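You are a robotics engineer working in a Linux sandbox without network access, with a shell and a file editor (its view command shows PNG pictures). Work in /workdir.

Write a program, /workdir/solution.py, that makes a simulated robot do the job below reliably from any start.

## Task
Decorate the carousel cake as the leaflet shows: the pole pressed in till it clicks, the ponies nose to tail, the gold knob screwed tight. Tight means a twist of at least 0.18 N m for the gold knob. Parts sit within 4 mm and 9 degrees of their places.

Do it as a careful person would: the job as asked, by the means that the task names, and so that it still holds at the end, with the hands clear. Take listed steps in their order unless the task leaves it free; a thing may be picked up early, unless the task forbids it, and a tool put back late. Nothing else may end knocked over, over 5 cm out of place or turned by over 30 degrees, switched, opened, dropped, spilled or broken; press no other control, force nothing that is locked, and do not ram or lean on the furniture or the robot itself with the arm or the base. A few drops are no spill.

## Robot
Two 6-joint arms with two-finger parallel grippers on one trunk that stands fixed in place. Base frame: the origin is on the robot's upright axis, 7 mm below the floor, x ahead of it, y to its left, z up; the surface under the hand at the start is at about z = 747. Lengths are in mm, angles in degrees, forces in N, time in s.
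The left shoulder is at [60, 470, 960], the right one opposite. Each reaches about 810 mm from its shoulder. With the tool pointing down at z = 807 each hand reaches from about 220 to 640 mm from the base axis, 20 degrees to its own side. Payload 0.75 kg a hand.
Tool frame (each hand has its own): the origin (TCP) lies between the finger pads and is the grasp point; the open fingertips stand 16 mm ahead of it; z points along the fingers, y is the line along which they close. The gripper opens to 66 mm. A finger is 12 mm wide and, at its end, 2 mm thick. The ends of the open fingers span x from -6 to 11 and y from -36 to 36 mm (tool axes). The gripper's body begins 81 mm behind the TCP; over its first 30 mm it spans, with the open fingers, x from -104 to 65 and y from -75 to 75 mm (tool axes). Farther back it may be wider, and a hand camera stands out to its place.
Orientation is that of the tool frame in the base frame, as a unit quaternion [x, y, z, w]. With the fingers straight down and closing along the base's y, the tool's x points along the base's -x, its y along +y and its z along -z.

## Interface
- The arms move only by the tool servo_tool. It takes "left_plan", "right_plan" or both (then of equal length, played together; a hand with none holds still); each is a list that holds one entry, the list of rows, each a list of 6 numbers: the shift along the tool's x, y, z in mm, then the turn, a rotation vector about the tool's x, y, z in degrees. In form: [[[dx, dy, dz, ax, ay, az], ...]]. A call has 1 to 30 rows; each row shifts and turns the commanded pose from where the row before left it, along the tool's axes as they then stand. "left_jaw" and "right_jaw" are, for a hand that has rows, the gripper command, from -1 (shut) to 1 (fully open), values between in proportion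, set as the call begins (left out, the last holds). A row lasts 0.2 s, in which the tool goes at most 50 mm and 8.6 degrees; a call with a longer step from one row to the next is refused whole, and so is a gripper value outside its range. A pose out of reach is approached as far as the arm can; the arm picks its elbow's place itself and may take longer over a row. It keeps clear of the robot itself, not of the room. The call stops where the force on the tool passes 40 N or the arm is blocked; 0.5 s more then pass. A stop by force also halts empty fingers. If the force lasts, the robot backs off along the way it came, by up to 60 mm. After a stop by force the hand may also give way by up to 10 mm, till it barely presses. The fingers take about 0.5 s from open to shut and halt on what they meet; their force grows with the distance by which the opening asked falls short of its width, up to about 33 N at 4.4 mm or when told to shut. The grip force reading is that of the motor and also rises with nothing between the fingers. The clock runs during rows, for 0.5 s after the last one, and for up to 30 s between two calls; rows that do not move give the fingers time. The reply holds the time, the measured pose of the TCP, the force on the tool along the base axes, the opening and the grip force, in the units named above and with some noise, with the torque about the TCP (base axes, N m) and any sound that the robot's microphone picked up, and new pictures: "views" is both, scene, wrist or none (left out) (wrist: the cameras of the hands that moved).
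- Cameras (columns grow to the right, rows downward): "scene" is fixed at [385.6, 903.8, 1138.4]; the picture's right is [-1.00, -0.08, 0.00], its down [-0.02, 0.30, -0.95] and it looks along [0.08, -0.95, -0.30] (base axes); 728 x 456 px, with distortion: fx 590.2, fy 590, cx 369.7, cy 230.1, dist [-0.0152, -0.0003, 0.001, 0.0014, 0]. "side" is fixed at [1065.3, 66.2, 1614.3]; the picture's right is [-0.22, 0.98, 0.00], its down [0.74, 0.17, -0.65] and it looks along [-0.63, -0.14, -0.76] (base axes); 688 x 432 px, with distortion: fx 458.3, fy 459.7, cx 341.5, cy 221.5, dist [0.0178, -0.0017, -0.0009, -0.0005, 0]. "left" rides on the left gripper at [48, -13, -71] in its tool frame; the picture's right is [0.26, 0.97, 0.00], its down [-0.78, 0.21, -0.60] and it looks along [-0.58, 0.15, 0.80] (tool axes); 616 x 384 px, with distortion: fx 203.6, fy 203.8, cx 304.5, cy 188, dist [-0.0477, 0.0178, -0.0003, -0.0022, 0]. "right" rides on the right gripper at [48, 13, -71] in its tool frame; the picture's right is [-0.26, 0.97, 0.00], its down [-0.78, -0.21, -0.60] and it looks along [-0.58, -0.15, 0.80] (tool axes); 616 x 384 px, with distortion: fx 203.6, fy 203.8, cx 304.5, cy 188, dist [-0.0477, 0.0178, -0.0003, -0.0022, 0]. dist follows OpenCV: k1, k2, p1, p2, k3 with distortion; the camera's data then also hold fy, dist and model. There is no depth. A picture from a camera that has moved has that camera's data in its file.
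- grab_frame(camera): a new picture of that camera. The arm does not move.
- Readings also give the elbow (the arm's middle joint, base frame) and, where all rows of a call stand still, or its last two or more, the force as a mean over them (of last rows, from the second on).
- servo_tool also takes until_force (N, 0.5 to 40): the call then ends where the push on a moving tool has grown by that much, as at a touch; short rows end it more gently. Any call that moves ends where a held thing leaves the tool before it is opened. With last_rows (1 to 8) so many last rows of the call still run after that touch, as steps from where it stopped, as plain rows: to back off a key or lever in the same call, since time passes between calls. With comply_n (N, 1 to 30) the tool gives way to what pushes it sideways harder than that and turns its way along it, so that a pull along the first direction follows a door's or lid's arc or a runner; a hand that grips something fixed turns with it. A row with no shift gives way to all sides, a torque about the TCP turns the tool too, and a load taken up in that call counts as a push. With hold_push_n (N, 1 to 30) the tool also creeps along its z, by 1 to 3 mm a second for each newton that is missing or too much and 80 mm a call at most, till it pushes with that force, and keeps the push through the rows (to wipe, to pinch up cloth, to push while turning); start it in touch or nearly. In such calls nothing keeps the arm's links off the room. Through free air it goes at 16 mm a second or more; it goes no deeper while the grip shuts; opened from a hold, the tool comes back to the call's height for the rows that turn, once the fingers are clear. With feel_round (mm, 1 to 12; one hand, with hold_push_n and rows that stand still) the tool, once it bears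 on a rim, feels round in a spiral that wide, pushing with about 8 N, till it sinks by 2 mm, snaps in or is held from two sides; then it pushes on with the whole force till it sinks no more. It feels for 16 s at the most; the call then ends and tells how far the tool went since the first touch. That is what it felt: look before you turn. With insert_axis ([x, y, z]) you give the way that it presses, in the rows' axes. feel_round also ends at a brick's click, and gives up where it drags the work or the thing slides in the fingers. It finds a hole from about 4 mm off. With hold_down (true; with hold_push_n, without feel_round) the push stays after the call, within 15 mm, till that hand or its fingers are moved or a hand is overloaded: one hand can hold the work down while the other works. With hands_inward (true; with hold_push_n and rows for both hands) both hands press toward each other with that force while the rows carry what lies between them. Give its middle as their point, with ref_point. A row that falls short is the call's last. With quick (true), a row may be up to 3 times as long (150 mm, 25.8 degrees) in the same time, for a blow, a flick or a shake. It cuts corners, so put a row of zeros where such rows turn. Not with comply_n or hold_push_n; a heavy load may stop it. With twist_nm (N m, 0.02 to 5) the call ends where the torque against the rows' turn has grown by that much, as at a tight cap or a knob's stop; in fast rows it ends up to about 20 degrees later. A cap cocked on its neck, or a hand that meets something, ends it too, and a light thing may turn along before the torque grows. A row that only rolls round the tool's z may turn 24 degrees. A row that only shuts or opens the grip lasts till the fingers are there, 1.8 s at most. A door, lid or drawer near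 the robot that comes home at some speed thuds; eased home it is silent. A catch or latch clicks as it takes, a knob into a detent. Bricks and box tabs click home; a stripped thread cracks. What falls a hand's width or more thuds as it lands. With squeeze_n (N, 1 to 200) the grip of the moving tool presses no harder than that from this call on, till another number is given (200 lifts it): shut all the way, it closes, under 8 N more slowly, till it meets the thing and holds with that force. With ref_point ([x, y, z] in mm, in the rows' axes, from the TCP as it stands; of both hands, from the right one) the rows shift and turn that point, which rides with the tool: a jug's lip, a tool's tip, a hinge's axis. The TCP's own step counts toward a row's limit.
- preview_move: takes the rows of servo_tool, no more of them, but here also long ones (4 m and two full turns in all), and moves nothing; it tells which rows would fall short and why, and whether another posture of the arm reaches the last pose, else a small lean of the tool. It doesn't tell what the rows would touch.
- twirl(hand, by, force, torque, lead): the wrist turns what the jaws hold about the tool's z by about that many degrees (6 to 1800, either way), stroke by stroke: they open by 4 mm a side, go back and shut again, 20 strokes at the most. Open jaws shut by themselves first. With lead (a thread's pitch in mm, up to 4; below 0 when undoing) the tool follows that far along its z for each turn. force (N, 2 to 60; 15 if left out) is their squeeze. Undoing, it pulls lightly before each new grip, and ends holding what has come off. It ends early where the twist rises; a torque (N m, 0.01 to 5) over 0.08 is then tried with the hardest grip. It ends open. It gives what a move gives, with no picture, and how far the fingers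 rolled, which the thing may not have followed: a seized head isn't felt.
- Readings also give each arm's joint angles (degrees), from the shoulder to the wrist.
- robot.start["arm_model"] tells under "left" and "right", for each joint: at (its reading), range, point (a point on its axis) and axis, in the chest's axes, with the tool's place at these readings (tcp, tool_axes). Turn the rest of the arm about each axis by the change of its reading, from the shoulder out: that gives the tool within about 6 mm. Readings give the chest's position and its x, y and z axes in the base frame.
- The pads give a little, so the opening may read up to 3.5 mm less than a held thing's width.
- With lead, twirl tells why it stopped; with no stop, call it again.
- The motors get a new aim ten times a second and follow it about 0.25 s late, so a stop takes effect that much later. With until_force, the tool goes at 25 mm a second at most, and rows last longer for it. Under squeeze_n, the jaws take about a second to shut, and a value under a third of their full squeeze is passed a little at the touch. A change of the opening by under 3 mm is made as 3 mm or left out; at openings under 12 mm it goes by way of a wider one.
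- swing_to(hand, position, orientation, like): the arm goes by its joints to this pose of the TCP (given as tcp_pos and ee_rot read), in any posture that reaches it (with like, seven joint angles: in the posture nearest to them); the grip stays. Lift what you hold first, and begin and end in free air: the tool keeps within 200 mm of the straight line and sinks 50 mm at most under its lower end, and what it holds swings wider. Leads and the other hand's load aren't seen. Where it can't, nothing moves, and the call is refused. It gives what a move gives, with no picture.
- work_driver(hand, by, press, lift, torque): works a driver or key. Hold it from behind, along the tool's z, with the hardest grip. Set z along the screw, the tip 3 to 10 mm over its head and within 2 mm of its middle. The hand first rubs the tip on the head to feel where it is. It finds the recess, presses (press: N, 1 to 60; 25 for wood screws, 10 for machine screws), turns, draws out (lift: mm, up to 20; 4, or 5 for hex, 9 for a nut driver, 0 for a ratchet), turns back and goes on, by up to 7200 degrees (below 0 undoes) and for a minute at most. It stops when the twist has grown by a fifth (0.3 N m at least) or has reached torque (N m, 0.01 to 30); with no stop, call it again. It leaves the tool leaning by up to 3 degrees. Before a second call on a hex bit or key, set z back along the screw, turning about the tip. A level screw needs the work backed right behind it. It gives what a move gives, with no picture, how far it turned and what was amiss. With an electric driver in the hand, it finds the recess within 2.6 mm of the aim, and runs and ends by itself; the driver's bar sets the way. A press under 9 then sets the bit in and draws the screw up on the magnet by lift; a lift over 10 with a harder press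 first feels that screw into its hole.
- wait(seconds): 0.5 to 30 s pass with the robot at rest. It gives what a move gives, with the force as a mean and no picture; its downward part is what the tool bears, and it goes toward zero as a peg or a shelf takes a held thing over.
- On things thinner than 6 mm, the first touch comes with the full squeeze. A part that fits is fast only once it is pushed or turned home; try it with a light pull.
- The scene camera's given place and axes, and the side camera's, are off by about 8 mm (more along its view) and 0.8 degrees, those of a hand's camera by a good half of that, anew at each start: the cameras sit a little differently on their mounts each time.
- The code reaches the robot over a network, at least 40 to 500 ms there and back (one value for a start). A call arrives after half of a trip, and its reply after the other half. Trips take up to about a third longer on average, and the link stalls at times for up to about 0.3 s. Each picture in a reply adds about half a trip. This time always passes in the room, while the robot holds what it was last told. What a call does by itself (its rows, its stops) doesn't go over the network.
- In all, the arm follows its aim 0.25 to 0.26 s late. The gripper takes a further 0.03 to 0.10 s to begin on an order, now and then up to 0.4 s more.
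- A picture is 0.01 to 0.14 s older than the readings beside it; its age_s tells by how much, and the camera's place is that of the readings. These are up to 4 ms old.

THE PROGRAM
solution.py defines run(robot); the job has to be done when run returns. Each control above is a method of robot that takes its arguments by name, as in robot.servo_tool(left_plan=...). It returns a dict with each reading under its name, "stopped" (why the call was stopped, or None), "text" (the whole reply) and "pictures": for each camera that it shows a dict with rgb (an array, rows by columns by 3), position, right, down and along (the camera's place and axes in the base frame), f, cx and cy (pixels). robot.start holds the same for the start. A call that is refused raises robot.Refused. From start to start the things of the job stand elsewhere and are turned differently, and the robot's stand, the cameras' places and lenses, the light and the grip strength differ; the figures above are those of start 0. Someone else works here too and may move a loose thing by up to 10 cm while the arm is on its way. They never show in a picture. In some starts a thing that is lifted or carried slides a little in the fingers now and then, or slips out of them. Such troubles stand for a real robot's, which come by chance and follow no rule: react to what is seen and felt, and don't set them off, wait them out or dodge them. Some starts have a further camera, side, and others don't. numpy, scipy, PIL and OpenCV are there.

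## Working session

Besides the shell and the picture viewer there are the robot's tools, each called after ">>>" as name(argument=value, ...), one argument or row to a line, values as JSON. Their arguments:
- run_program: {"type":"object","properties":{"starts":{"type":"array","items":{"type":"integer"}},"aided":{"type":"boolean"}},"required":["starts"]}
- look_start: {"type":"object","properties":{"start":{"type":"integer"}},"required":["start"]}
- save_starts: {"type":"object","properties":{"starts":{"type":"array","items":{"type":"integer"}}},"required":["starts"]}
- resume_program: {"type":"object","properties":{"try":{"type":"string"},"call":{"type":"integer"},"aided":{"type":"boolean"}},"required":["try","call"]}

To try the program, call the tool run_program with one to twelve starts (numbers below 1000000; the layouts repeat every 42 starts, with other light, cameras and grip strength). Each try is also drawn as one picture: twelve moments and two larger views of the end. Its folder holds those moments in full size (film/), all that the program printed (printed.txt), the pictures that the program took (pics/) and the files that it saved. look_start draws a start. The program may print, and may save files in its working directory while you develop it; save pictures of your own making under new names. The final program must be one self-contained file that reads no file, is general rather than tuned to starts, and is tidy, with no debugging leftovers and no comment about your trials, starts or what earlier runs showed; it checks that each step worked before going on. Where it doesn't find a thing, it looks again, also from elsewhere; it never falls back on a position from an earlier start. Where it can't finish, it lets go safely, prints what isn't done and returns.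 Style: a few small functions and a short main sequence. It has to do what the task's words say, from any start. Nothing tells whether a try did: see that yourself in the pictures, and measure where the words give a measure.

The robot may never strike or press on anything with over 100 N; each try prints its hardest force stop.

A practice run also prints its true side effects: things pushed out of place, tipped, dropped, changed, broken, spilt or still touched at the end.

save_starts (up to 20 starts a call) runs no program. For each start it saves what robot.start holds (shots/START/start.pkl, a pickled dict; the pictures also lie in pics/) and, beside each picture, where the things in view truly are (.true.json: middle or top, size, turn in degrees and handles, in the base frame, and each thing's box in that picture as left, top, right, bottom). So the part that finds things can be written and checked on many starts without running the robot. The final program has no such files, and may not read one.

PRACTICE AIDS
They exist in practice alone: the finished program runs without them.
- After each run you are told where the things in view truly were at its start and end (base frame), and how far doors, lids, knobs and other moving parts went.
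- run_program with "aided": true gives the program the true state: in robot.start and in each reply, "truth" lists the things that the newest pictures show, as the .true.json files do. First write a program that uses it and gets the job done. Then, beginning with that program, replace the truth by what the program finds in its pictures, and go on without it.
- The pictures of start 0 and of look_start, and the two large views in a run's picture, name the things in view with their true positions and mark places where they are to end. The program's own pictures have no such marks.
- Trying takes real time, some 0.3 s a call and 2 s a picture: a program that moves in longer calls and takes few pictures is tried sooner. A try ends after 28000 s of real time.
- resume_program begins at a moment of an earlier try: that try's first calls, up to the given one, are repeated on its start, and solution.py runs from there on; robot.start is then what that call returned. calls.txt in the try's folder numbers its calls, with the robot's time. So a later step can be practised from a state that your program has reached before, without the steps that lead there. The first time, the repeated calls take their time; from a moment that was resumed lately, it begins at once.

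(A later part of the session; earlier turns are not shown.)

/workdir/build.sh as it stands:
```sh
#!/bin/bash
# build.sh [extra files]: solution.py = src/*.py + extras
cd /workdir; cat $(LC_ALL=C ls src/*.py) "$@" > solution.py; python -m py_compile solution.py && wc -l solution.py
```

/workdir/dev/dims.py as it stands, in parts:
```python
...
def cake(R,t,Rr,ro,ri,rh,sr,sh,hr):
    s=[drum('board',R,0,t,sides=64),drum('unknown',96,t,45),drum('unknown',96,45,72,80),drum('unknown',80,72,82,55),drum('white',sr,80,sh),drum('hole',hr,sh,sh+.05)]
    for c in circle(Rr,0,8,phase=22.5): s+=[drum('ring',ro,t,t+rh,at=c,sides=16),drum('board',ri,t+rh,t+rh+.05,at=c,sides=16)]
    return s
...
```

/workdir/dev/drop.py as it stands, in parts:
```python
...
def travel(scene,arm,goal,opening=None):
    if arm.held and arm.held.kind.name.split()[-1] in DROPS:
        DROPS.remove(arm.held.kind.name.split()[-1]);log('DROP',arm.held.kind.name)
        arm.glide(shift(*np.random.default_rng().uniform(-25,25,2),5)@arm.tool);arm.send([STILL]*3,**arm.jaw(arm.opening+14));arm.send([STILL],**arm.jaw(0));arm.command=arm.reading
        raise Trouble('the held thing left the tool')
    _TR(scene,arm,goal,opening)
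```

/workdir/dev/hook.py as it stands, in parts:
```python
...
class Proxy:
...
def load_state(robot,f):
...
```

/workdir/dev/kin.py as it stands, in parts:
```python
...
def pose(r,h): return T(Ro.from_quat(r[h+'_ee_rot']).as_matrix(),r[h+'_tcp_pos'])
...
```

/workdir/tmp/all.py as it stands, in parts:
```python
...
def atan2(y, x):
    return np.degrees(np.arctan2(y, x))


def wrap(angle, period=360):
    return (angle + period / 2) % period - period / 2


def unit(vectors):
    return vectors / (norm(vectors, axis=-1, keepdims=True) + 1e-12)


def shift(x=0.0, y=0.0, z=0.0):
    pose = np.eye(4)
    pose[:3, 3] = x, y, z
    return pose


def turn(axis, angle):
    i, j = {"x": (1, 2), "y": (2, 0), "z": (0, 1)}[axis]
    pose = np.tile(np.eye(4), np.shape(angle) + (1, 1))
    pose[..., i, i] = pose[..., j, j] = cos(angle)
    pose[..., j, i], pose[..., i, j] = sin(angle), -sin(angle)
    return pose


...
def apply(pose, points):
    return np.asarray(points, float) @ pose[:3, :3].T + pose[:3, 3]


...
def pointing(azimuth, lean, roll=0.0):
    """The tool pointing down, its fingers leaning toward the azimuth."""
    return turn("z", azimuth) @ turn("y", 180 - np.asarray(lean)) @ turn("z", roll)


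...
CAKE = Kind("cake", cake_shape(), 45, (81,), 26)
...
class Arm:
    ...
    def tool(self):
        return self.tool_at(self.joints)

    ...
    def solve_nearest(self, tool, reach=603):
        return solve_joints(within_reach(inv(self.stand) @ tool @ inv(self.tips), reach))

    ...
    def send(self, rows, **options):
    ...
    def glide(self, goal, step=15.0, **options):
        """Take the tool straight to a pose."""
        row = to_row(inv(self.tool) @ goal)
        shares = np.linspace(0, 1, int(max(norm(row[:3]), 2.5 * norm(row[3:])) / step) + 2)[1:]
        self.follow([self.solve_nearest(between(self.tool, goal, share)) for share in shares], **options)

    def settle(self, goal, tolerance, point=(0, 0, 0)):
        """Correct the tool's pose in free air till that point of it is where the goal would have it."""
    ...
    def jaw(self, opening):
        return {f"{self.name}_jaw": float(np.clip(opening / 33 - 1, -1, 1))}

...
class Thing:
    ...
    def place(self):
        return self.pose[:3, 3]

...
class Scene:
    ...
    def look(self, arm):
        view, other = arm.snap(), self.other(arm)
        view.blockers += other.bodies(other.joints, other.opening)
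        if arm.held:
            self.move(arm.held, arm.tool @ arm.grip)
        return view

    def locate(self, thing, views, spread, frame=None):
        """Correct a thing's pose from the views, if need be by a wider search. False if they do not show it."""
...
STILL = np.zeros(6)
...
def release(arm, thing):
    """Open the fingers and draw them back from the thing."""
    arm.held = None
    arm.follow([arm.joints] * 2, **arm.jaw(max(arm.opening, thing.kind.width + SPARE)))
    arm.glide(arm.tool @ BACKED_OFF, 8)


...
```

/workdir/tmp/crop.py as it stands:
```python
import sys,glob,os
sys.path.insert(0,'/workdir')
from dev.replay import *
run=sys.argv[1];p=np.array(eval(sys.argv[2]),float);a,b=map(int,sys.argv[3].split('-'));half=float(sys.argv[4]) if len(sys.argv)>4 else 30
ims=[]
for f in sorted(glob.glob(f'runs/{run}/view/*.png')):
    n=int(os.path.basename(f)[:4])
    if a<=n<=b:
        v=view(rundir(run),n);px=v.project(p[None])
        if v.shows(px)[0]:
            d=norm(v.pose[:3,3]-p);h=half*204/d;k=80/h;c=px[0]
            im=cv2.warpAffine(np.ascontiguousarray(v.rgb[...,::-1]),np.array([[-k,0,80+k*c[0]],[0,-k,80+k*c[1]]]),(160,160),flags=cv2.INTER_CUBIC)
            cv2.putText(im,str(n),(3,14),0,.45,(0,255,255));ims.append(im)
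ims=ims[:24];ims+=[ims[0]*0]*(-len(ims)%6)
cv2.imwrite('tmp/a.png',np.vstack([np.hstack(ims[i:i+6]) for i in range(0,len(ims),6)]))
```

>>> run_program(
  starts=[127,129,130,131,132],
)

```text
start 127: the program ran to its end; ended at 2478 s after 1348 calls; force stops 0; side effects: none; picture: runs/063_start127/film.png
truly, at the start (base frame, mm): carousel ring cake middle [436.0, 29.0, 777.0], turned -91.0 degrees; carousel deck middle [511.0, 268.0, 741.0], turned 174.0 degrees; carousel barrel middle [288.0, -202.0, 768.0], turned -145.0 degrees; white sugar pony middle [538.0, -168.0, 777.0], turned -82.0 degrees; pink sugar pony middle [494.0, -254.0, 777.0], turned -82.0 degrees; white sugar pony middle [560.0, -323.0, 777.0], turned -82.0 degrees; pink sugar pony middle [549.0, -246.0, 777.0], turned -82.0 degrees; white sugar pony middle [505.0, -331.0, 777.0], turned -82.0 degrees; pink sugar pony middle [482.0, -176.0, 777.0], turned -82.0 degrees; striped canopy middle [330.0, 290.0, 750.0], turned -89.0 degrees; blue flag middle [480.0, 436.0, 764.0], turned -89.0 degrees; pink meringue middle [297.0, -148.0, 747.0], turned -89.0 degrees; yellow meringue middle [347.0, -198.0, 747.0], turned 53.0 degrees; pink meringue middle [384.0, -399.0, 747.0], turned -98.0 degrees; yellow meringue middle [423.0, -203.0, 747.0], turned 35.0 degrees; pink meringue middle [291.0, -279.0, 747.0], turned -118.0 degrees
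truly, at the end (base frame, mm): carousel ring cake middle [407.0, 13.0, 777.0], turned -92.0 degrees; carousel deck middle [407.0, 13.0, 843.0], turned -169.0 degrees; carousel barrel middle [407.0, 13.0, 886.0], turned 35.0 degrees; white sugar pony middle [395.0, -37.0, 878.0], turned -14.0 degrees; pink sugar pony middle [421.0, 68.0, 878.0], turned 159.0 degrees; white sugar pony middle [368.0, 57.0, 878.0], turned -139.0 degrees; pink sugar pony middle [353.0, -3.0, 878.0], turned -78.0 degrees; white sugar pony middle [457.0, 28.0, 878.0], turned 104.0 degrees; pink sugar pony middle [448.0, -26.0, 878.0], turned 44.0 degrees; striped canopy middle [407.0, 13.0, 940.0], turned -57.0 degrees; blue flag middle [407.0, -2.0, 997.0], turned -93.0 degrees; pink meringue middle [293.0, -29.0, 759.0], turned 3.0 degrees; yellow meringue middle [518.0, -39.0, 759.0], turned -4.0 degrees; pink meringue middle [449.0, -102.0, 759.0], turned 117.0 degrees; yellow meringue middle [458.0, 124.0, 759.0], turned 171.0 degrees; pink meringue middle [522.0, 55.0, 759.0], turned -159.0 degrees
drops ['pony', 'knob']
Looking again: the left arm fell short.
Looking again: the left arm fell short.
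Looking again: the held thing left the tool.
Looking again: the held thing left the tool.
The cake is decorated.

start 129: the program ran to its end; ended at 1010 s after 550 calls; force stops 0; side effects: none; picture: runs/063_start129/film.png
truly, at the start (base frame, mm): carousel ring cake middle [458.0, 52.0, 786.0], turned -87.0 degrees; carousel deck middle [520.0, 306.0, 749.0], turned -73.0 degrees; carousel barrel middle [697.0, -395.0, 777.0], turned -84.0 degrees; white sugar pony middle [582.0, -147.0, 786.0], turned -94.0 degrees; pink sugar pony middle [521.0, -221.0, 786.0], turned -94.0 degrees; white sugar pony middle [571.0, -302.0, 786.0], turned -94.0 degrees; pink sugar pony middle [576.0, -224.0, 786.0], turned -94.0 degrees; white sugar pony middle [516.0, -299.0, 786.0], turned -94.0 degrees; pink sugar pony middle [526.0, -143.0, 786.0], turned -94.0 degrees; striped canopy middle [325.0, 296.0, 759.0], turned -86.0 degrees; blue flag middle [402.0, 449.0, 772.0], turned -68.0 degrees; pink meringue middle [443.0, -385.0, 755.0], turned 180.0 degrees; yellow meringue middle [441.0, -169.0, 755.0], turned -134.0 degrees; pink meringue middle [283.0, -387.0, 755.0], turned 44.0 degrees; yellow meringue middle [258.0, -30.0, 755.0], turned 52.0 degrees; pink meringue middle [414.0, -284.0, 755.0], turned 89.0 degrees
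truly, at the end (base frame, mm): carousel ring cake middle [352.0, 19.0, 786.0], turned -90.0 degrees; carousel deck middle [520.0, 306.0, 749.0], turned -73.0 degrees; carousel barrel middle [697.0, -395.0, 777.0], turned -84.0 degrees; white sugar pony middle [582.0, -147.0, 786.0], turned -94.0 degrees; pink sugar pony middle [521.0, -221.0, 786.0], turned -94.0 degrees; white sugar pony middle [571.0, -302.0, 786.0], turned -94.0 degrees; pink sugar pony middle [576.0, -224.0, 786.0], turned -94.0 degrees; white sugar pony middle [516.0, -299.0, 786.0], turned -94.0 degrees; pink sugar pony middle [526.0, -143.0, 786.0], turned -94.0 degrees; striped canopy middle [325.0, 296.0, 759.0], turned -86.0 degrees; blue flag middle [402.0, 449.0, 772.0], turned -68.0 degrees; pink meringue middle [306.0, 131.0, 767.0], turned 159.0 degrees; yellow meringue middle [466.0, -27.0, 767.0], turned -94.0 degrees; pink meringue middle [656.0, -7.0, 753.0], turned -158.0 degrees; yellow meringue middle [307.0, -96.0, 767.0], turned -44.0 degrees; pink meringue middle [466.0, 67.0, 767.0], turned -52.0 degrees
drops ['knob', 'flag']
Stopped: no hand can bring the pink meringue to its place. Not done: set meringues, set pole, set deck, set barrel, set ponies, line up ponies, set canopy, screw knob, tighten knob, set flag, fill rings

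start 130: the program ran to its end; ended at 1879 s after 1048 calls; force stops 0; side effects: none; picture: runs/063_start130/film.png
truly, at the start (base frame, mm): carousel ring cake middle [466.0, -148.0, 775.0], turned -94.0 degrees; carousel deck middle [583.0, 98.0, 739.0], turned -12.0 degrees; carousel barrel middle [406.0, -403.0, 766.0], turned 40.0 degrees; white sugar pony middle [556.0, -353.0, 775.0], turned -92.0 degrees; pink sugar pony middle [498.0, -429.0, 775.0], turned -92.0 degrees; white sugar pony middle [552.0, -509.0, 775.0], turned -92.0 degrees; pink sugar pony middle [554.0, -431.0, 775.0], turned -92.0 degrees; white sugar pony middle [496.0, -507.0, 775.0], turned -92.0 degrees; pink sugar pony middle [500.0, -351.0, 775.0], turned -92.0 degrees; striped canopy middle [335.0, 140.0, 748.0], turned -92.0 degrees; blue flag middle [636.0, 237.0, 762.0], turned -109.0 degrees; pink meringue middle [286.0, -633.0, 745.0], turned 7.0 degrees; yellow meringue middle [436.0, -486.0, 745.0], turned 43.0 degrees; pink meringue middle [718.0, -505.0, 745.0], turned 154.0 degrees; yellow meringue middle [384.0, -478.0, 745.0], turned -172.0 degrees; pink meringue middle [343.0, -320.0, 745.0], turned -71.0 degrees
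truly, at the end (base frame, mm): carousel ring cake middle [442.0, -121.0, 775.0], turned -94.0 degrees; carousel deck middle [441.0, -121.0, 841.0], turned -94.0 degrees; carousel barrel middle [441.0, -121.0, 884.0], turned 57.0 degrees; white sugar pony middle [443.0, -178.0, 876.0], turned -5.0 degrees; pink sugar pony middle [440.0, -65.0, 876.0], turned 179.0 degrees; white sugar pony middle [392.0, -94.0, 876.0], turned -121.0 degrees; pink sugar pony middle [396.0, -149.0, 876.0], turned -64.0 degrees; white sugar pony middle [485.0, -94.0, 876.0], turned 115.0 degrees; pink sugar pony middle [491.0, -148.0, 876.0], turned 56.0 degrees; striped canopy middle [441.0, -121.0, 938.0], turned -48.0 degrees; blue flag middle [442.0, -136.0, 996.0], turned -92.0 degrees; pink meringue middle [558.0, -82.0, 757.0], turned 17.0 degrees; yellow meringue middle [497.0, -11.0, 757.0], turned 140.0 degrees; pink meringue middle [403.0, -4.0, 757.0], turned -23.0 degrees; yellow meringue middle [386.0, -230.0, 757.0], turned 177.0 degrees; pink meringue middle [325.0, -160.0, 757.0], turned 15.0 degrees
drops ['pony']
Looking again: the held thing left the tool.
The cake is decorated.

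start 131: the program ran to its end; ended at 2273 s after 1234 calls; force stops 1, the hardest at 40 N; side effects: none; picture: runs/063_start131/film.png
truly, at the start (base frame, mm): carousel ring cake middle [474.0, -122.0, 782.0], turned -96.0 degrees; carousel deck middle [523.0, 171.0, 745.0], turned -93.0 degrees; carousel barrel middle [290.0, -318.0, 773.0], turned -167.0 degrees; white sugar pony middle [531.0, -323.0, 782.0], turned -93.0 degrees; pink sugar pony middle [471.0, -398.0, 782.0], turned -93.0 degrees; white sugar pony middle [523.0, -479.0, 782.0], turned -93.0 degrees; pink sugar pony middle [527.0, -401.0, 782.0], turned -93.0 degrees; white sugar pony middle [467.0, -476.0, 782.0], turned -93.0 degrees; pink sugar pony middle [475.0, -320.0, 782.0], turned -93.0 degrees; striped canopy middle [332.0, 145.0, 755.0], turned -93.0 degrees; blue flag middle [500.0, 310.0, 768.0], turned -70.0 degrees; pink meringue middle [249.0, -437.0, 751.0], turned -131.0 degrees; yellow meringue middle [279.0, -15.0, 751.0], turned -163.0 degrees; pink meringue middle [689.0, -334.0, 751.0], turned -149.0 degrees; yellow meringue middle [369.0, -372.0, 751.0], turned -27.0 degrees; pink meringue middle [624.0, -529.0, 751.0], turned 88.0 degrees
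truly, at the end (base frame, mm): carousel ring cake middle [445.0, -97.0, 782.0], turned -98.0 degrees; carousel deck middle [445.0, -98.0, 847.0], turned -96.0 degrees; carousel barrel middle [445.0, -98.0, 891.0], turned -62.0 degrees; white sugar pony middle [444.0, -154.0, 883.0], turned -7.0 degrees; pink sugar pony middle [445.0, -46.0, 883.0], turned 172.0 degrees; white sugar pony middle [400.0, -71.0, 883.0], turned -126.0 degrees; pink sugar pony middle [400.0, -123.0, 883.0], turned -65.0 degrees; white sugar pony middle [494.0, -70.0, 883.0], turned 113.0 degrees; pink sugar pony middle [489.0, -124.0, 883.0], turned 54.0 degrees; striped canopy middle [445.0, -97.0, 945.0], turned 127.0 degrees; blue flag middle [443.0, -112.0, 1002.0], turned -96.0 degrees; pink meringue middle [326.0, -127.0, 763.0], turned 120.0 degrees; yellow meringue middle [382.0, -202.0, 763.0], turned 150.0 degrees; pink meringue middle [474.0, -216.0, 763.0], turned -56.0 degrees; yellow meringue middle [550.0, -160.0, 763.0], turned -143.0 degrees; pink meringue middle [415.0, 22.0, 763.0], turned -31.0 degrees
drops ['pole']
Looking again: the left arm stopped in row 2 (left hand): the force on the tool passed its limit at 40 N (the readings are from after the stop); the commanded pose is now the measured one.
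Looking again: the white pony does not go into its place.
The cake is decorated.

start 132: the program ran to its end; ended at 2495 s after 1384 calls; force stops 9, the hardest at 45 N; side effects: none; picture: runs/063_start132/film.png
truly, at the start (base frame, mm): carousel ring cake middle [442.0, -75.0, 792.0], turned -90.0 degrees; carousel deck middle [594.0, 179.0, 755.0], turned -85.0 degrees; carousel barrel middle [593.0, -551.0, 783.0], turned 147.0 degrees; white sugar pony middle [530.0, -304.0, 792.0], turned -93.0 degrees; pink sugar pony middle [470.0, -379.0, 792.0], turned -93.0 degrees; white sugar pony middle [522.0, -460.0, 792.0], turned -93.0 degrees; pink sugar pony middle [526.0, -382.0, 792.0], turned -93.0 degrees; white sugar pony middle [466.0, -457.0, 792.0], turned -93.0 degrees; pink sugar pony middle [474.0, -301.0, 792.0], turned -93.0 degrees; striped canopy middle [315.0, 185.0, 765.0], turned -85.0 degrees; blue flag middle [483.0, 327.0, 778.0], turned -74.0 degrees; pink meringue middle [409.0, -517.0, 761.0], turned -60.0 degrees; yellow meringue middle [313.0, -335.0, 761.0], turned -7.0 degrees; pink meringue middle [315.0, -417.0, 761.0], turned 174.0 degrees; yellow meringue middle [260.0, -262.0, 761.0], turned 48.0 degrees; pink meringue middle [400.0, -462.0, 761.0], turned 126.0 degrees
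truly, at the end (base frame, mm): carousel ring cake middle [405.0, -65.0, 792.0], turned -90.0 degrees; carousel deck middle [404.0, -65.0, 857.0], turned -152.0 degrees; carousel barrel middle [404.0, -65.0, 901.0], turned 175.0 degrees; white sugar pony middle [403.0, -124.0, 893.0], turned -7.0 degrees; pink sugar pony middle [405.0, -16.0, 893.0], turned -180.0 degrees; white sugar pony middle [362.0, -39.0, 893.0], turned -117.0 degrees; pink sugar pony middle [361.0, -93.0, 892.0], turned -62.0 degrees; white sugar pony middle [456.0, -37.0, 893.0], turned 116.0 degrees; pink sugar pony middle [455.0, -90.0, 892.0], turned 61.0 degrees; striped canopy middle [404.0, -65.0, 955.0], turned 132.0 degrees; blue flag middle [426.0, 385.0, 749.0], turned -172.0 degrees; pink meringue middle [358.0, 49.0, 773.0], turned -85.0 degrees; yellow meringue middle [518.0, -113.0, 773.0], turned 1.0 degrees; pink meringue middle [517.0, -19.0, 773.0], turned -127.0 degrees; yellow meringue middle [357.0, -177.0, 773.0], turned -167.0 degrees; pink meringue middle [450.0, -179.0, 773.0], turned -16.0 degrees
drops ['flag']
Looking again: the held thing left the tool.
Looking again: the left arm stopped in row 1 (left hand): the force on the tool passed its limit at 40 N (the readings are from after the stop); the commanded pose is now the measured one.
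Looking again: the left arm stopped in row 1 (left hand): the force on the tool passed its limit at 40 N (the readings are from after the stop); the commanded pose is now the measured one.
Looking again: the left arm stopped in row 2 (left hand): the force on the tool passed its limit at 40 N (the readings are from after the stop); the commanded pose is now the measured one.
Looking again: the left arm stopped in row 24 (left hand): the force on the tool passed its limit at 41 N (the readings are from after the stop); the commanded pose is now the measured one.
Looking again: the left arm stopped in row 3 (left hand): the force on the tool passed its limit at 44 N (the readings are from after the stop); the commanded pose is now the measured one.
Looking again: the left arm stopped in row 24 (left hand): the force on the tool passed its limit at 42 N (the readings are from after the stop); the commanded pose is now the measured one.
Looking again: the left arm stopped in row 24 (left hand): the force on the tool passed its limit at 45 N (the readings are from after the stop); the commanded pose is now the measured one.
Looking again: the left arm stopped in row 23 (left hand): the force on the tool passed its limit at 40 N (the readings are from after the stop); the commanded pose is now the measured one.
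Looking again: the left arm stopped in row 24 (left hand): the force on the tool passed its limit at 45 N (the readings are from after the stop); the commanded pose is now the measured one.
Stopped: the flag is not in its place. Not done: set flag, fill rings
```

```bash
cd /workdir && grep -E "PLAN|DONE|TROUBLE|FOUND|CAKE" runs/063_start129/log.txt | sed -E 's/ +/ /g; s/([0-9])\.[0-9]+/\1/g' | awk -F'[][]' '$2>60' | grep -v " [57] cost" | cut -c1-120 | tail -32
```

```text
[64] DONE pink meringue [ -0 0 -0 0 -0 -142 ]
[64] PLAN yellow meringue 2 cost 4 right lean 21 h 12 from [256. -28. 740.] to cake [415. -62. 752.] turn -94
[82] DONE yellow meringue [ 0 0 -0 0 0 -97 ]
[142] CAKE at [402 34 737]
[156] CAKE at [348 14 737]
[156] PLAN pink meringue 2 cost 230 right lean 35 h 12 from [ 413. -282. 739.] to cake [460. 65. 749.] turn 174
[156] PLAN pink meringue 6 cost 11 right lean 7 h 11 from [ 413. -282. 739.] to robot's plinth [ 266. -184. 739.] turn -
[179] PLAN pink meringue 2 cost 8 left lean 35 h 12 from [ 265. -184. 739.] to cake [460. 65. 749.] turn -13
[179] PLAN pink meringue 6 cost 8 left lean 35 h 12 from [ 265. -184. 739.] to cake [460. 65. 749.] turn -13
[207] DONE pink meringue [ -0 1 0 -0 -0 -135. ]
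[207] PLAN yellow meringue 2 cost 6 right lean 49 h 13 from [ 439. -166. 740.] to cake [463. -28. 750.] turn 32
[226] DONE yellow meringue [-0 -0 0 0 -0 30. ]
[226] PLAN yellow meringue 2 cost 337 right lean 35 h 12 from [ 339. -276. 739.] to cake [393. 130. 751.] turn -104
[226] PLAN yellow meringue 6 cost 10 right lean 7 h 11 from [ 339. -276. 739.] to robot's plinth [ 266. -184. 739.] turn
[247] PLAN yellow meringue 2 cost 7 left lean 35 h 12 from [ 265. -183. 739.] to cake [393. 130. 751.] turn -36
[247] PLAN yellow meringue 6 cost 7 left lean 35 h 12 from [ 265. -183. 739.] to cake [393. 130. 751.] turn -36
[269] DONE yellow meringue [ -0 1 0 -0 -0 -157 ]
[269] PLAN pink meringue 2 cost 4 right lean 21 h 12 from [ 282. -385. 739.] to cake [398. -96. 750.] turn -5
[288] DONE pink meringue [-0 0 -0 0 0 -7 ]
[345] CAKE at [387 24 738]
[362] CAKE at [427 36 738]
[362] PLAN pink meringue 2 cost 234 right lean 35 h 12 from [ 441. -383. 740.] to cake [378. 149. 750.] turn 151
[383] PLAN pink meringue 2 cost 4 left lean 14 h 12 from [241. -4. 739.] to cake [378. 149. 750.] turn 91
[406] DONE pink meringue [ 0 -0 1 0 -0 -22 ]
[406] PLAN yellow meringue 2 cost 5 right lean 28 h 12 from [ 453. -429. 740.] to cake [312. 83. 750.] turn 114
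[433] DONE yellow meringue [ 0 -0 -0 -0 -0 112 ]
[475] FOUND pink meringue [0 0] [652 1 741] tilt 0 yaw 0
[534] CAKE at [388 28 737]
[549] CAKE at [350 20 737]
[549] PLAN pink meringue 2 cost inf left lean 21 h 12 from [652. 2. 742.] to robot's plinth [652. 2. 742.] turn 0
[549] PLAN pink meringue 4 cost inf left lean 21 h 12 from [652. 2. 742.] to robot's plinth [652. 2. 742.] turn 0
[549] TROUBLE no hand can bring the pink meringue to its place
```

```bash
cd /workdir && ./lg 063_start129 329 362 'settle|PLAN' | cut -c1-110; python tmp/crop.py 063_start129 "(480,40,757)" 330-362 130
```

```text
[332] locate cake 1 seen 0.7 d [-0.0 0.6 -0.6] dtilt 0.0 at [348.2 15.7 738.4] tilt 0.0 yaw 1.8
[338] glide {} err [-9.5 3.7 -1.0] F [-14.0, -14.6, 2.5] open 30.7
[339] glide {} err [-8.8 5.1 -1.0] F [-14.2, -12.2, 2.0] open 30.7
[340] glide {} err [-4.8 2.8 -0.3] F [-15.0, -13.4, 1.0] open 30.7
[341] glide {} err [-0.7 2.7 -0.1] F [9.2, 15.6, -3.5] open 30.5
[343] glide {} err [10.4 -4.7 1.1] F [10.9, 12.4, -2.6] open 36.5
[344] glide {} err [3.3 -3.0 -5.5] F [-3.0, -4.4, -5.8] open 36.5
[345] locate cake 1 seen 0.9 d [-0.7 -1.4 0.2] dtilt 0.0 at [387.5 24.3 738.7] tilt 0.0 yaw 1.3
[345] CAKE at [387.5 24.3 738.7]
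[348] locate cake 1 seen 0.9 d [0.0 -0.1 -1.5] dtilt 0.0 at [387.5 24.1 737.6] tilt 0.0 yaw 1.1
[355] glide {} err [-11.1 -7.0 -0.7] F [-12.3, 10.1, 1.3] open 32.6
[356] glide {} err [-9.2 -5.7 -0.6] F [-12.9, 9.2, 1.4] open 29.5
[357] glide {} err [-7.8 -6.6 -0.1] F [-13.2, 9.0, 0.8] open 29.5
[358] glide {} err [-4.2 -5.3 0.1] F [6.9, -15.2, -2.1] open 29.5
[360] glide {} err [12.2 7.8 -0.7] F [10.1, -11.1, -2.2] open 35.5
[361] glide {} err [4.5 4.9 -1.6] F [0.0, -0.1, -5.2] open 35.5
[362] locate cake 1 seen 0.7 d [-5.4 2.7 0.4] dtilt 0.0 at [427.0 36.8 738.0] tilt 0.0 yaw 1.1
[362] CAKE at [427.0 36.8 738.0]
```

View /workdir/tmp/a.png

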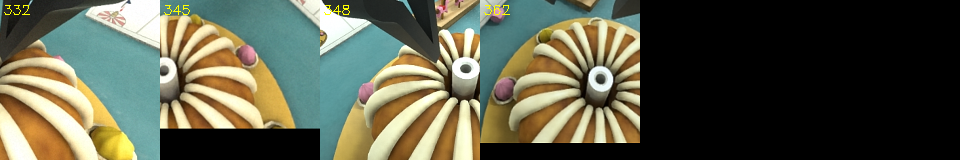

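```bash
cd /workdir && python - <<'E'
import cv2,numpy as np
I=[cv2.imread(f'runs/063_start129/view/{n:04d}.png') for n in (332,345,348,362)]
cv2.imwrite('tmp/a.png',np.vstack([np.hstack(I[:2]),np.hstack(I[2:])]))
E
grep -c . runs/063_start129/calls.txt; grep REPLY runs/063_start129/log.txt | cut -c1-100
```

```text
550
```

View /workdir/tmp/a.png

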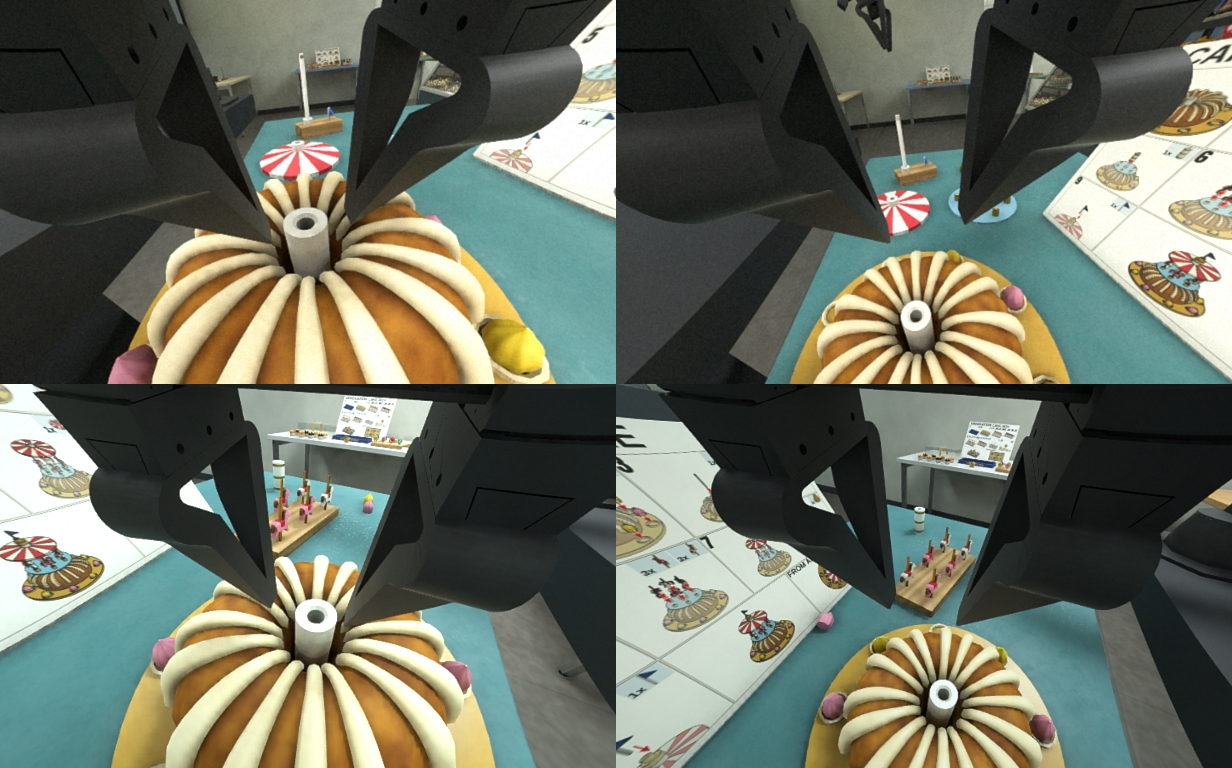

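```bash
cd /workdir && cat > solution.py <<'E'
def run(robot):
    for _ in range(2):
        T=robot.grab_frame(camera='scene')['truth']
        print([(t['centre'],t['tilt']) for t in T if 'cake' in t['name'] or 'pink mer' in t['name']])
E
sed -n 352,361p runs/063_start129/calls.txt; python tmp/crop.py 063_start129 "(652,0,750)" 289-350 60
```

```text
352 654.9 s servo_tool
353 655.7 s servo_tool
354 656.9 s servo_tool
355 658.5 s servo_tool
356 660.3 s servo_tool
357 662.1 s servo_tool
358 663.2 s servo_tool
359 664.2 s servo_tool
360 666.0 s servo_tool
361 668.0 s servo_tool
```

>>> resume_program(
  try="063_start129",
  call=355,
  aided=true,
)

```text
start 129: the program ran to its end; ended at 659 s after 2 calls; force stops 0; side effects: fair cake is still touched; picture: runs/064_start129/film.png
truly, at the start (base frame, mm): carousel ring cake middle [458.0, 52.0, 786.0], turned -87.0 degrees; carousel deck middle [520.0, 306.0, 749.0], turned -73.0 degrees; carousel barrel middle [697.0, -395.0, 777.0], turned -84.0 degrees; white sugar pony middle [582.0, -147.0, 786.0], turned -94.0 degrees; pink sugar pony middle [521.0, -221.0, 786.0], turned -94.0 degrees; white sugar pony middle [571.0, -302.0, 786.0], turned -94.0 degrees; pink sugar pony middle [576.0, -224.0, 786.0], turned -94.0 degrees; white sugar pony middle [516.0, -299.0, 786.0], turned -94.0 degrees; pink sugar pony middle [526.0, -143.0, 786.0], turned -94.0 degrees; striped canopy middle [325.0, 296.0, 759.0], turned -86.0 degrees; blue flag middle [402.0, 449.0, 772.0], turned -68.0 degrees; pink meringue middle [443.0, -385.0, 755.0], turned 180.0 degrees; yellow meringue middle [441.0, -169.0, 755.0], turned -134.0 degrees; pink meringue middle [283.0, -387.0, 755.0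], turned 44.0 degrees; yellow meringue middle [258.0, -30.0, 755.0], turned 52.0 degrees; pink meringue middle [414.0, -284.0, 755.0], turned 89.0 degrees
truly, at the end (base frame, mm): carousel ring cake middle [390.0, 22.0, 786.0], turned -89.0 degrees; carousel deck middle [520.0, 306.0, 749.0], turned -73.0 degrees; carousel barrel middle [697.0, -395.0, 777.0], turned -84.0 degrees; white sugar pony middle [582.0, -147.0, 786.0], turned -94.0 degrees; pink sugar pony middle [521.0, -221.0, 786.0], turned -94.0 degrees; white sugar pony middle [571.0, -302.0, 786.0], turned -94.0 degrees; pink sugar pony middle [576.0, -224.0, 786.0], turned -94.0 degrees; white sugar pony middle [516.0, -299.0, 786.0], turned -94.0 degrees; pink sugar pony middle [526.0, -143.0, 786.0], turned -94.0 degrees; striped canopy middle [325.0, 296.0, 759.0], turned -86.0 degrees; blue flag middle [402.0, 449.0, 772.0], turned -68.0 degrees; pink meringue middle [443.0, -385.0, 755.0], turned 180.0 degrees; yellow meringue middle [503.0, -24.0, 767.0], turned -104.0 degrees; pink meringue middle [438.0, -91.0, 767.0], turned 36.0 degrees; yellow meringue middle [344.0, -93.0, 767.0], turned -43.0 degrees; pink meringue middle [503.0, 71.0, 767.0], turned -45.0 degrees
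[([390.0, 22.0, 786.0], 0), ([443.0, -385.0, 755.0], 0), ([438.0, -91.0, 767.0], 0), ([503.0, 71.0, 767.0], 0)]
[([390.0, 22.0, 786.0], 0), ([443.0, -385.0, 755.0], 0), ([438.0, -91.0, 767.0], 0), ([503.0, 71.0, 767.0], 0)]
```

```bash
cd /workdir && cat > dev/slide_test.py <<'E'

def run(robot):
    P=Proxy(robot);S=load_state(P,'/workdir/runs/063_start129/state_345.pkl');arm=S.arms[0];last={}
    arm.command=arm.reading
    u=unit(arm.tool[:3,1]*[1,1,0]);u*=np.sign(u[0]);t0=arm.tool
    def state():
        T=P.grab_frame(camera='scene')['truth'];c=[t for t in T if 'cake' in t['name']][0];ch=0
        for t in T:
            r=np.subtract(t['centre'],c['centre'])
            if 'mering' in t['name'] and norm(r)<150:
                k=int(atan2(r[1],r[0])%360//45);y=t['yaw']-c['yaw'];ch=max(ch,abs(wrap(y-last.get(k,y))));last[k]=y
        return '%d/%d'%(741-c['foot_top_z'][0],ch)
    for gap in (29.5,33,31,29.5,28.5,27.5):
        arm.send([STILL],**arm.jaw(gap+5));arm.send([STILL]*2,**arm.jaw(gap));out=[]
        for rep in range(2):
            for d in (13,26,39,50,36,24,12,0,-12,0):
                arm.glide(shift(*u*d)@t0,5);out.append(state())
        print(gap,arm.opening,*out)
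E
./build.sh dev/hook.py dev/slide_test.py
```

```text
1835 solution.py
```

>>> resume_program(
  try="063_start129",
  call=355,
  aided=true,
)

```text
start 129: the program crashed; ended at 814 s after 170 calls; force stops 0; side effects: fair cake is still touched; picture: runs/065_start129/film.png
truly, at the start (base frame, mm): carousel ring cake middle [458.0, 52.0, 786.0], turned -87.0 degrees; carousel deck middle [520.0, 306.0, 749.0], turned -73.0 degrees; carousel barrel middle [697.0, -395.0, 777.0], turned -84.0 degrees; white sugar pony middle [582.0, -147.0, 786.0], turned -94.0 degrees; pink sugar pony middle [521.0, -221.0, 786.0], turned -94.0 degrees; white sugar pony middle [571.0, -302.0, 786.0], turned -94.0 degrees; pink sugar pony middle [576.0, -224.0, 786.0], turned -94.0 degrees; white sugar pony middle [516.0, -299.0, 786.0], turned -94.0 degrees; pink sugar pony middle [526.0, -143.0, 786.0], turned -94.0 degrees; striped canopy middle [325.0, 296.0, 759.0], turned -86.0 degrees; blue flag middle [402.0, 449.0, 772.0], turned -68.0 degrees; pink meringue middle [443.0, -385.0, 755.0], turned 180.0 degrees; yellow meringue middle [441.0, -169.0, 755.0], turned -134.0 degrees; pink meringue middle [283.0, -387.0, 755.0], turned 44.0 degrees; yellow meringue middle [258.0, -30.0, 755.0], turned 52.0 degrees; pink meringue middle [414.0, -284.0, 755.0], turned 89.0 degrees
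truly, at the end (base frame, mm): carousel ring cake middle [410.0, 4.0, 786.0], turned -91.0 degrees; carousel deck middle [520.0, 306.0, 749.0], turned -73.0 degrees; carousel barrel middle [697.0, -395.0, 777.0], turned -84.0 degrees; white sugar pony middle [582.0, -147.0, 786.0], turned -94.0 degrees; pink sugar pony middle [521.0, -221.0, 786.0], turned -94.0 degrees; white sugar pony middle [571.0, -303.0, 786.0], turned -94.0 degrees; pink sugar pony middle [576.0, -225.0, 786.0], turned -94.0 degrees; white sugar pony middle [516.0, -299.0, 786.0], turned -94.0 degrees; pink sugar pony middle [526.0, -143.0, 786.0], turned -94.0 degrees; striped canopy middle [325.0, 296.0, 759.0], turned -86.0 degrees; blue flag middle [402.0, 449.0, 772.0], turned -68.0 degrees; pink meringue middle [443.0, -385.0, 755.0], turned 180.0 degrees; yellow meringue middle [521.0, -43.0, 767.0], turned -98.0 degrees; pink meringue middle [455.0, -109.0, 767.0], turned 21.0 degrees; yellow meringue middle [362.0, -107.0, 767.0], turned -45.0 degrees; pink meringue middle [523.0, 51.0, 767.0], turned -52.0 degrees
29.5 28.8 1/0 0/5 0/1 0/0 0/0 0/0 0/0 0/1 0/1 0/0 0/0 0/0 0/1 0/1 0/0 0/0 0/0 0/0 0/0 0/0
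33 32.4 0/0 2/1 1/16 0/4 0/0 0/0 0/1 0/0 0/1 0/0 0/0 0/0 0/1 0/1 0/0 0/0 0/0 0/0 0/1 0/0
31 30.0 0/0 0/0 0/1 0/1 0/0 0/0 0/0 0/1 0/1 0/0 0/0 0/0 0/1 0/1 0/0 0/0 0/0 0/1 0/1 0/0
29.5 28.6 0/0 0/0 0/1 0/0 0/0 0/0 1/0 3/1 3/1 1/1 1/0 1/0 0/0 0/1 0/0 0/0 1/0 4/1 5/0 1/2
Traceback (most recent call last):
  File "solution.py", line 1831, in run
    arm.send([STILL],**arm.jaw(gap+5));arm.send([STILL]*2,**arm.jaw(gap));out=[]
    ~~~~~~~~^^^^^^^^^^^^^^^^^^^^^^^^^^
  File "solution.py", line 660, in send
    self.give_up(stop)
    ~~~~~~~~~~~~^^^^^^
  File "solution.py", line 665, in give_up
    raise Trouble(f"the {self.name} arm {reason}")
<run_path>.Trouble: the left arm fell short
```

```bash
cd /workdir && cat > dev/slide_test.py <<'E'

def run(robot):
    P=Proxy(robot);S=load_state(P,'/workdir/runs/063_start129/state_345.pkl');arm=S.arms[0];cake=S[CAKE]
    for a in S.arms: a.command=a.reading
    arm.glide(shift(-8,0,0)@arm.tool);release(arm,cake);arm.glide(shift(z=100)@arm.tool);S.locate(cake,[S.look(arm)],[4,4,.5,0,0,3])
    def state():
        T=P.grab_frame(camera='scene')['truth'];c=[t for t in T if 'cake' in t['name']][0]
        return '%d,%d,%d F%.0f z%.1f|'%(*c['foot_top_z'],c['centre'][2],arm.reply['left_force'][2],apply(arm.tool,[2.25,0,16])[2]-cake.place[2])
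    for az in (135,90):
        goal=cake.pose@turn('z',az)@shift(132,0,13)@pointing(180,15)@shift(-2.25,0,-16)
        travel(S,arm,arm.solve_nearest(shift(z=40)@goal),2);arm.settle(shift(z=5)@goal,1);out=[state()]
        for f in (2,5,9,13,17,21,25):
            arm.glide(goal,3,push=f);out.append(state())
        S.look(arm);arm.glide(shift(z=60)@goal,4);print(az,*out)
E
./build.sh dev/hook.py dev/slide_test.py
```

```text
1831 solution.py
```

>>> resume_program(
  try="063_start129",
  call=355,
  aided=true,
)

```text
start 129: the program ran to its end; ended at 705 s after 49 calls; force stops 0; side effects: none; picture: runs/066_start129/film.png
truly, at the start (base frame, mm): carousel ring cake middle [458.0, 52.0, 786.0], turned -87.0 degrees; carousel deck middle [520.0, 306.0, 749.0], turned -73.0 degrees; carousel barrel middle [697.0, -395.0, 777.0], turned -84.0 degrees; white sugar pony middle [582.0, -147.0, 786.0], turned -94.0 degrees; pink sugar pony middle [521.0, -221.0, 786.0], turned -94.0 degrees; white sugar pony middle [571.0, -302.0, 786.0], turned -94.0 degrees; pink sugar pony middle [576.0, -224.0, 786.0], turned -94.0 degrees; white sugar pony middle [516.0, -299.0, 786.0], turned -94.0 degrees; pink sugar pony middle [526.0, -143.0, 786.0], turned -94.0 degrees; striped canopy middle [325.0, 296.0, 759.0], turned -86.0 degrees; blue flag middle [402.0, 449.0, 772.0], turned -68.0 degrees; pink meringue middle [443.0, -385.0, 755.0], turned 180.0 degrees; yellow meringue middle [441.0, -169.0, 755.0], turned -134.0 degrees; pink meringue middle [283.0, -387.0, 755.0], turned 44.0 degrees; yellow meringue middle [258.0, -30.0, 755.0], turned 52.0 degrees; pink meringue middle [414.0, -284.0, 755.0], turned 89.0 degrees
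truly, at the end (base frame, mm): carousel ring cake middle [390.0, 23.0, 786.0], turned -89.0 degrees; carousel deck middle [520.0, 306.0, 749.0], turned -73.0 degrees; carousel barrel middle [697.0, -395.0, 777.0], turned -84.0 degrees; white sugar pony middle [582.0, -147.0, 786.0], turned -94.0 degrees; pink sugar pony middle [521.0, -221.0, 786.0], turned -94.0 degrees; white sugar pony middle [571.0, -302.0, 786.0], turned -94.0 degrees; pink sugar pony middle [576.0, -224.0, 786.0], turned -94.0 degrees; white sugar pony middle [516.0, -299.0, 786.0], turned -94.0 degrees; pink sugar pony middle [526.0, -143.0, 786.0], turned -94.0 degrees; striped canopy middle [325.0, 296.0, 759.0], turned -86.0 degrees; blue flag middle [402.0, 449.0, 772.0], turned -68.0 degrees; pink meringue middle [443.0, -385.0, 755.0], turned 180.0 degrees; yellow meringue middle [504.0, -22.0, 767.0], turned -110.0 degrees; pink meringue middle [438.0, -82.0, 765.0], turned -24.0 degrees; yellow meringue middle [345.0, -90.0, 767.0], turned -33.0 degrees; yellow meringue middle [454.0, -431.0, 755.0], turned -80.0 degrees
135 741,831,786 F1 z18.6| 741,831,786 F4 z12.1| 741,831,786 F-2 z11.7| 738,832,785 F-2 z11.3| 736,832,784 F8 z10.6| 733,833,783 F9 z9.8| 730,835,782 F13 z9.0| 729,835,782 F13 z8.7|
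90 741,831,786 F0 z18.0| 741,831,786 F5 z12.0| 741,831,786 F-0 z11.6| 741,831,786 F1 z11.7| 740,830,785 F4 z11.3| 740,830,785 F11 z10.7| 740,830,785 F12 z10.5| 740,830,785 F17 z10.4|
```

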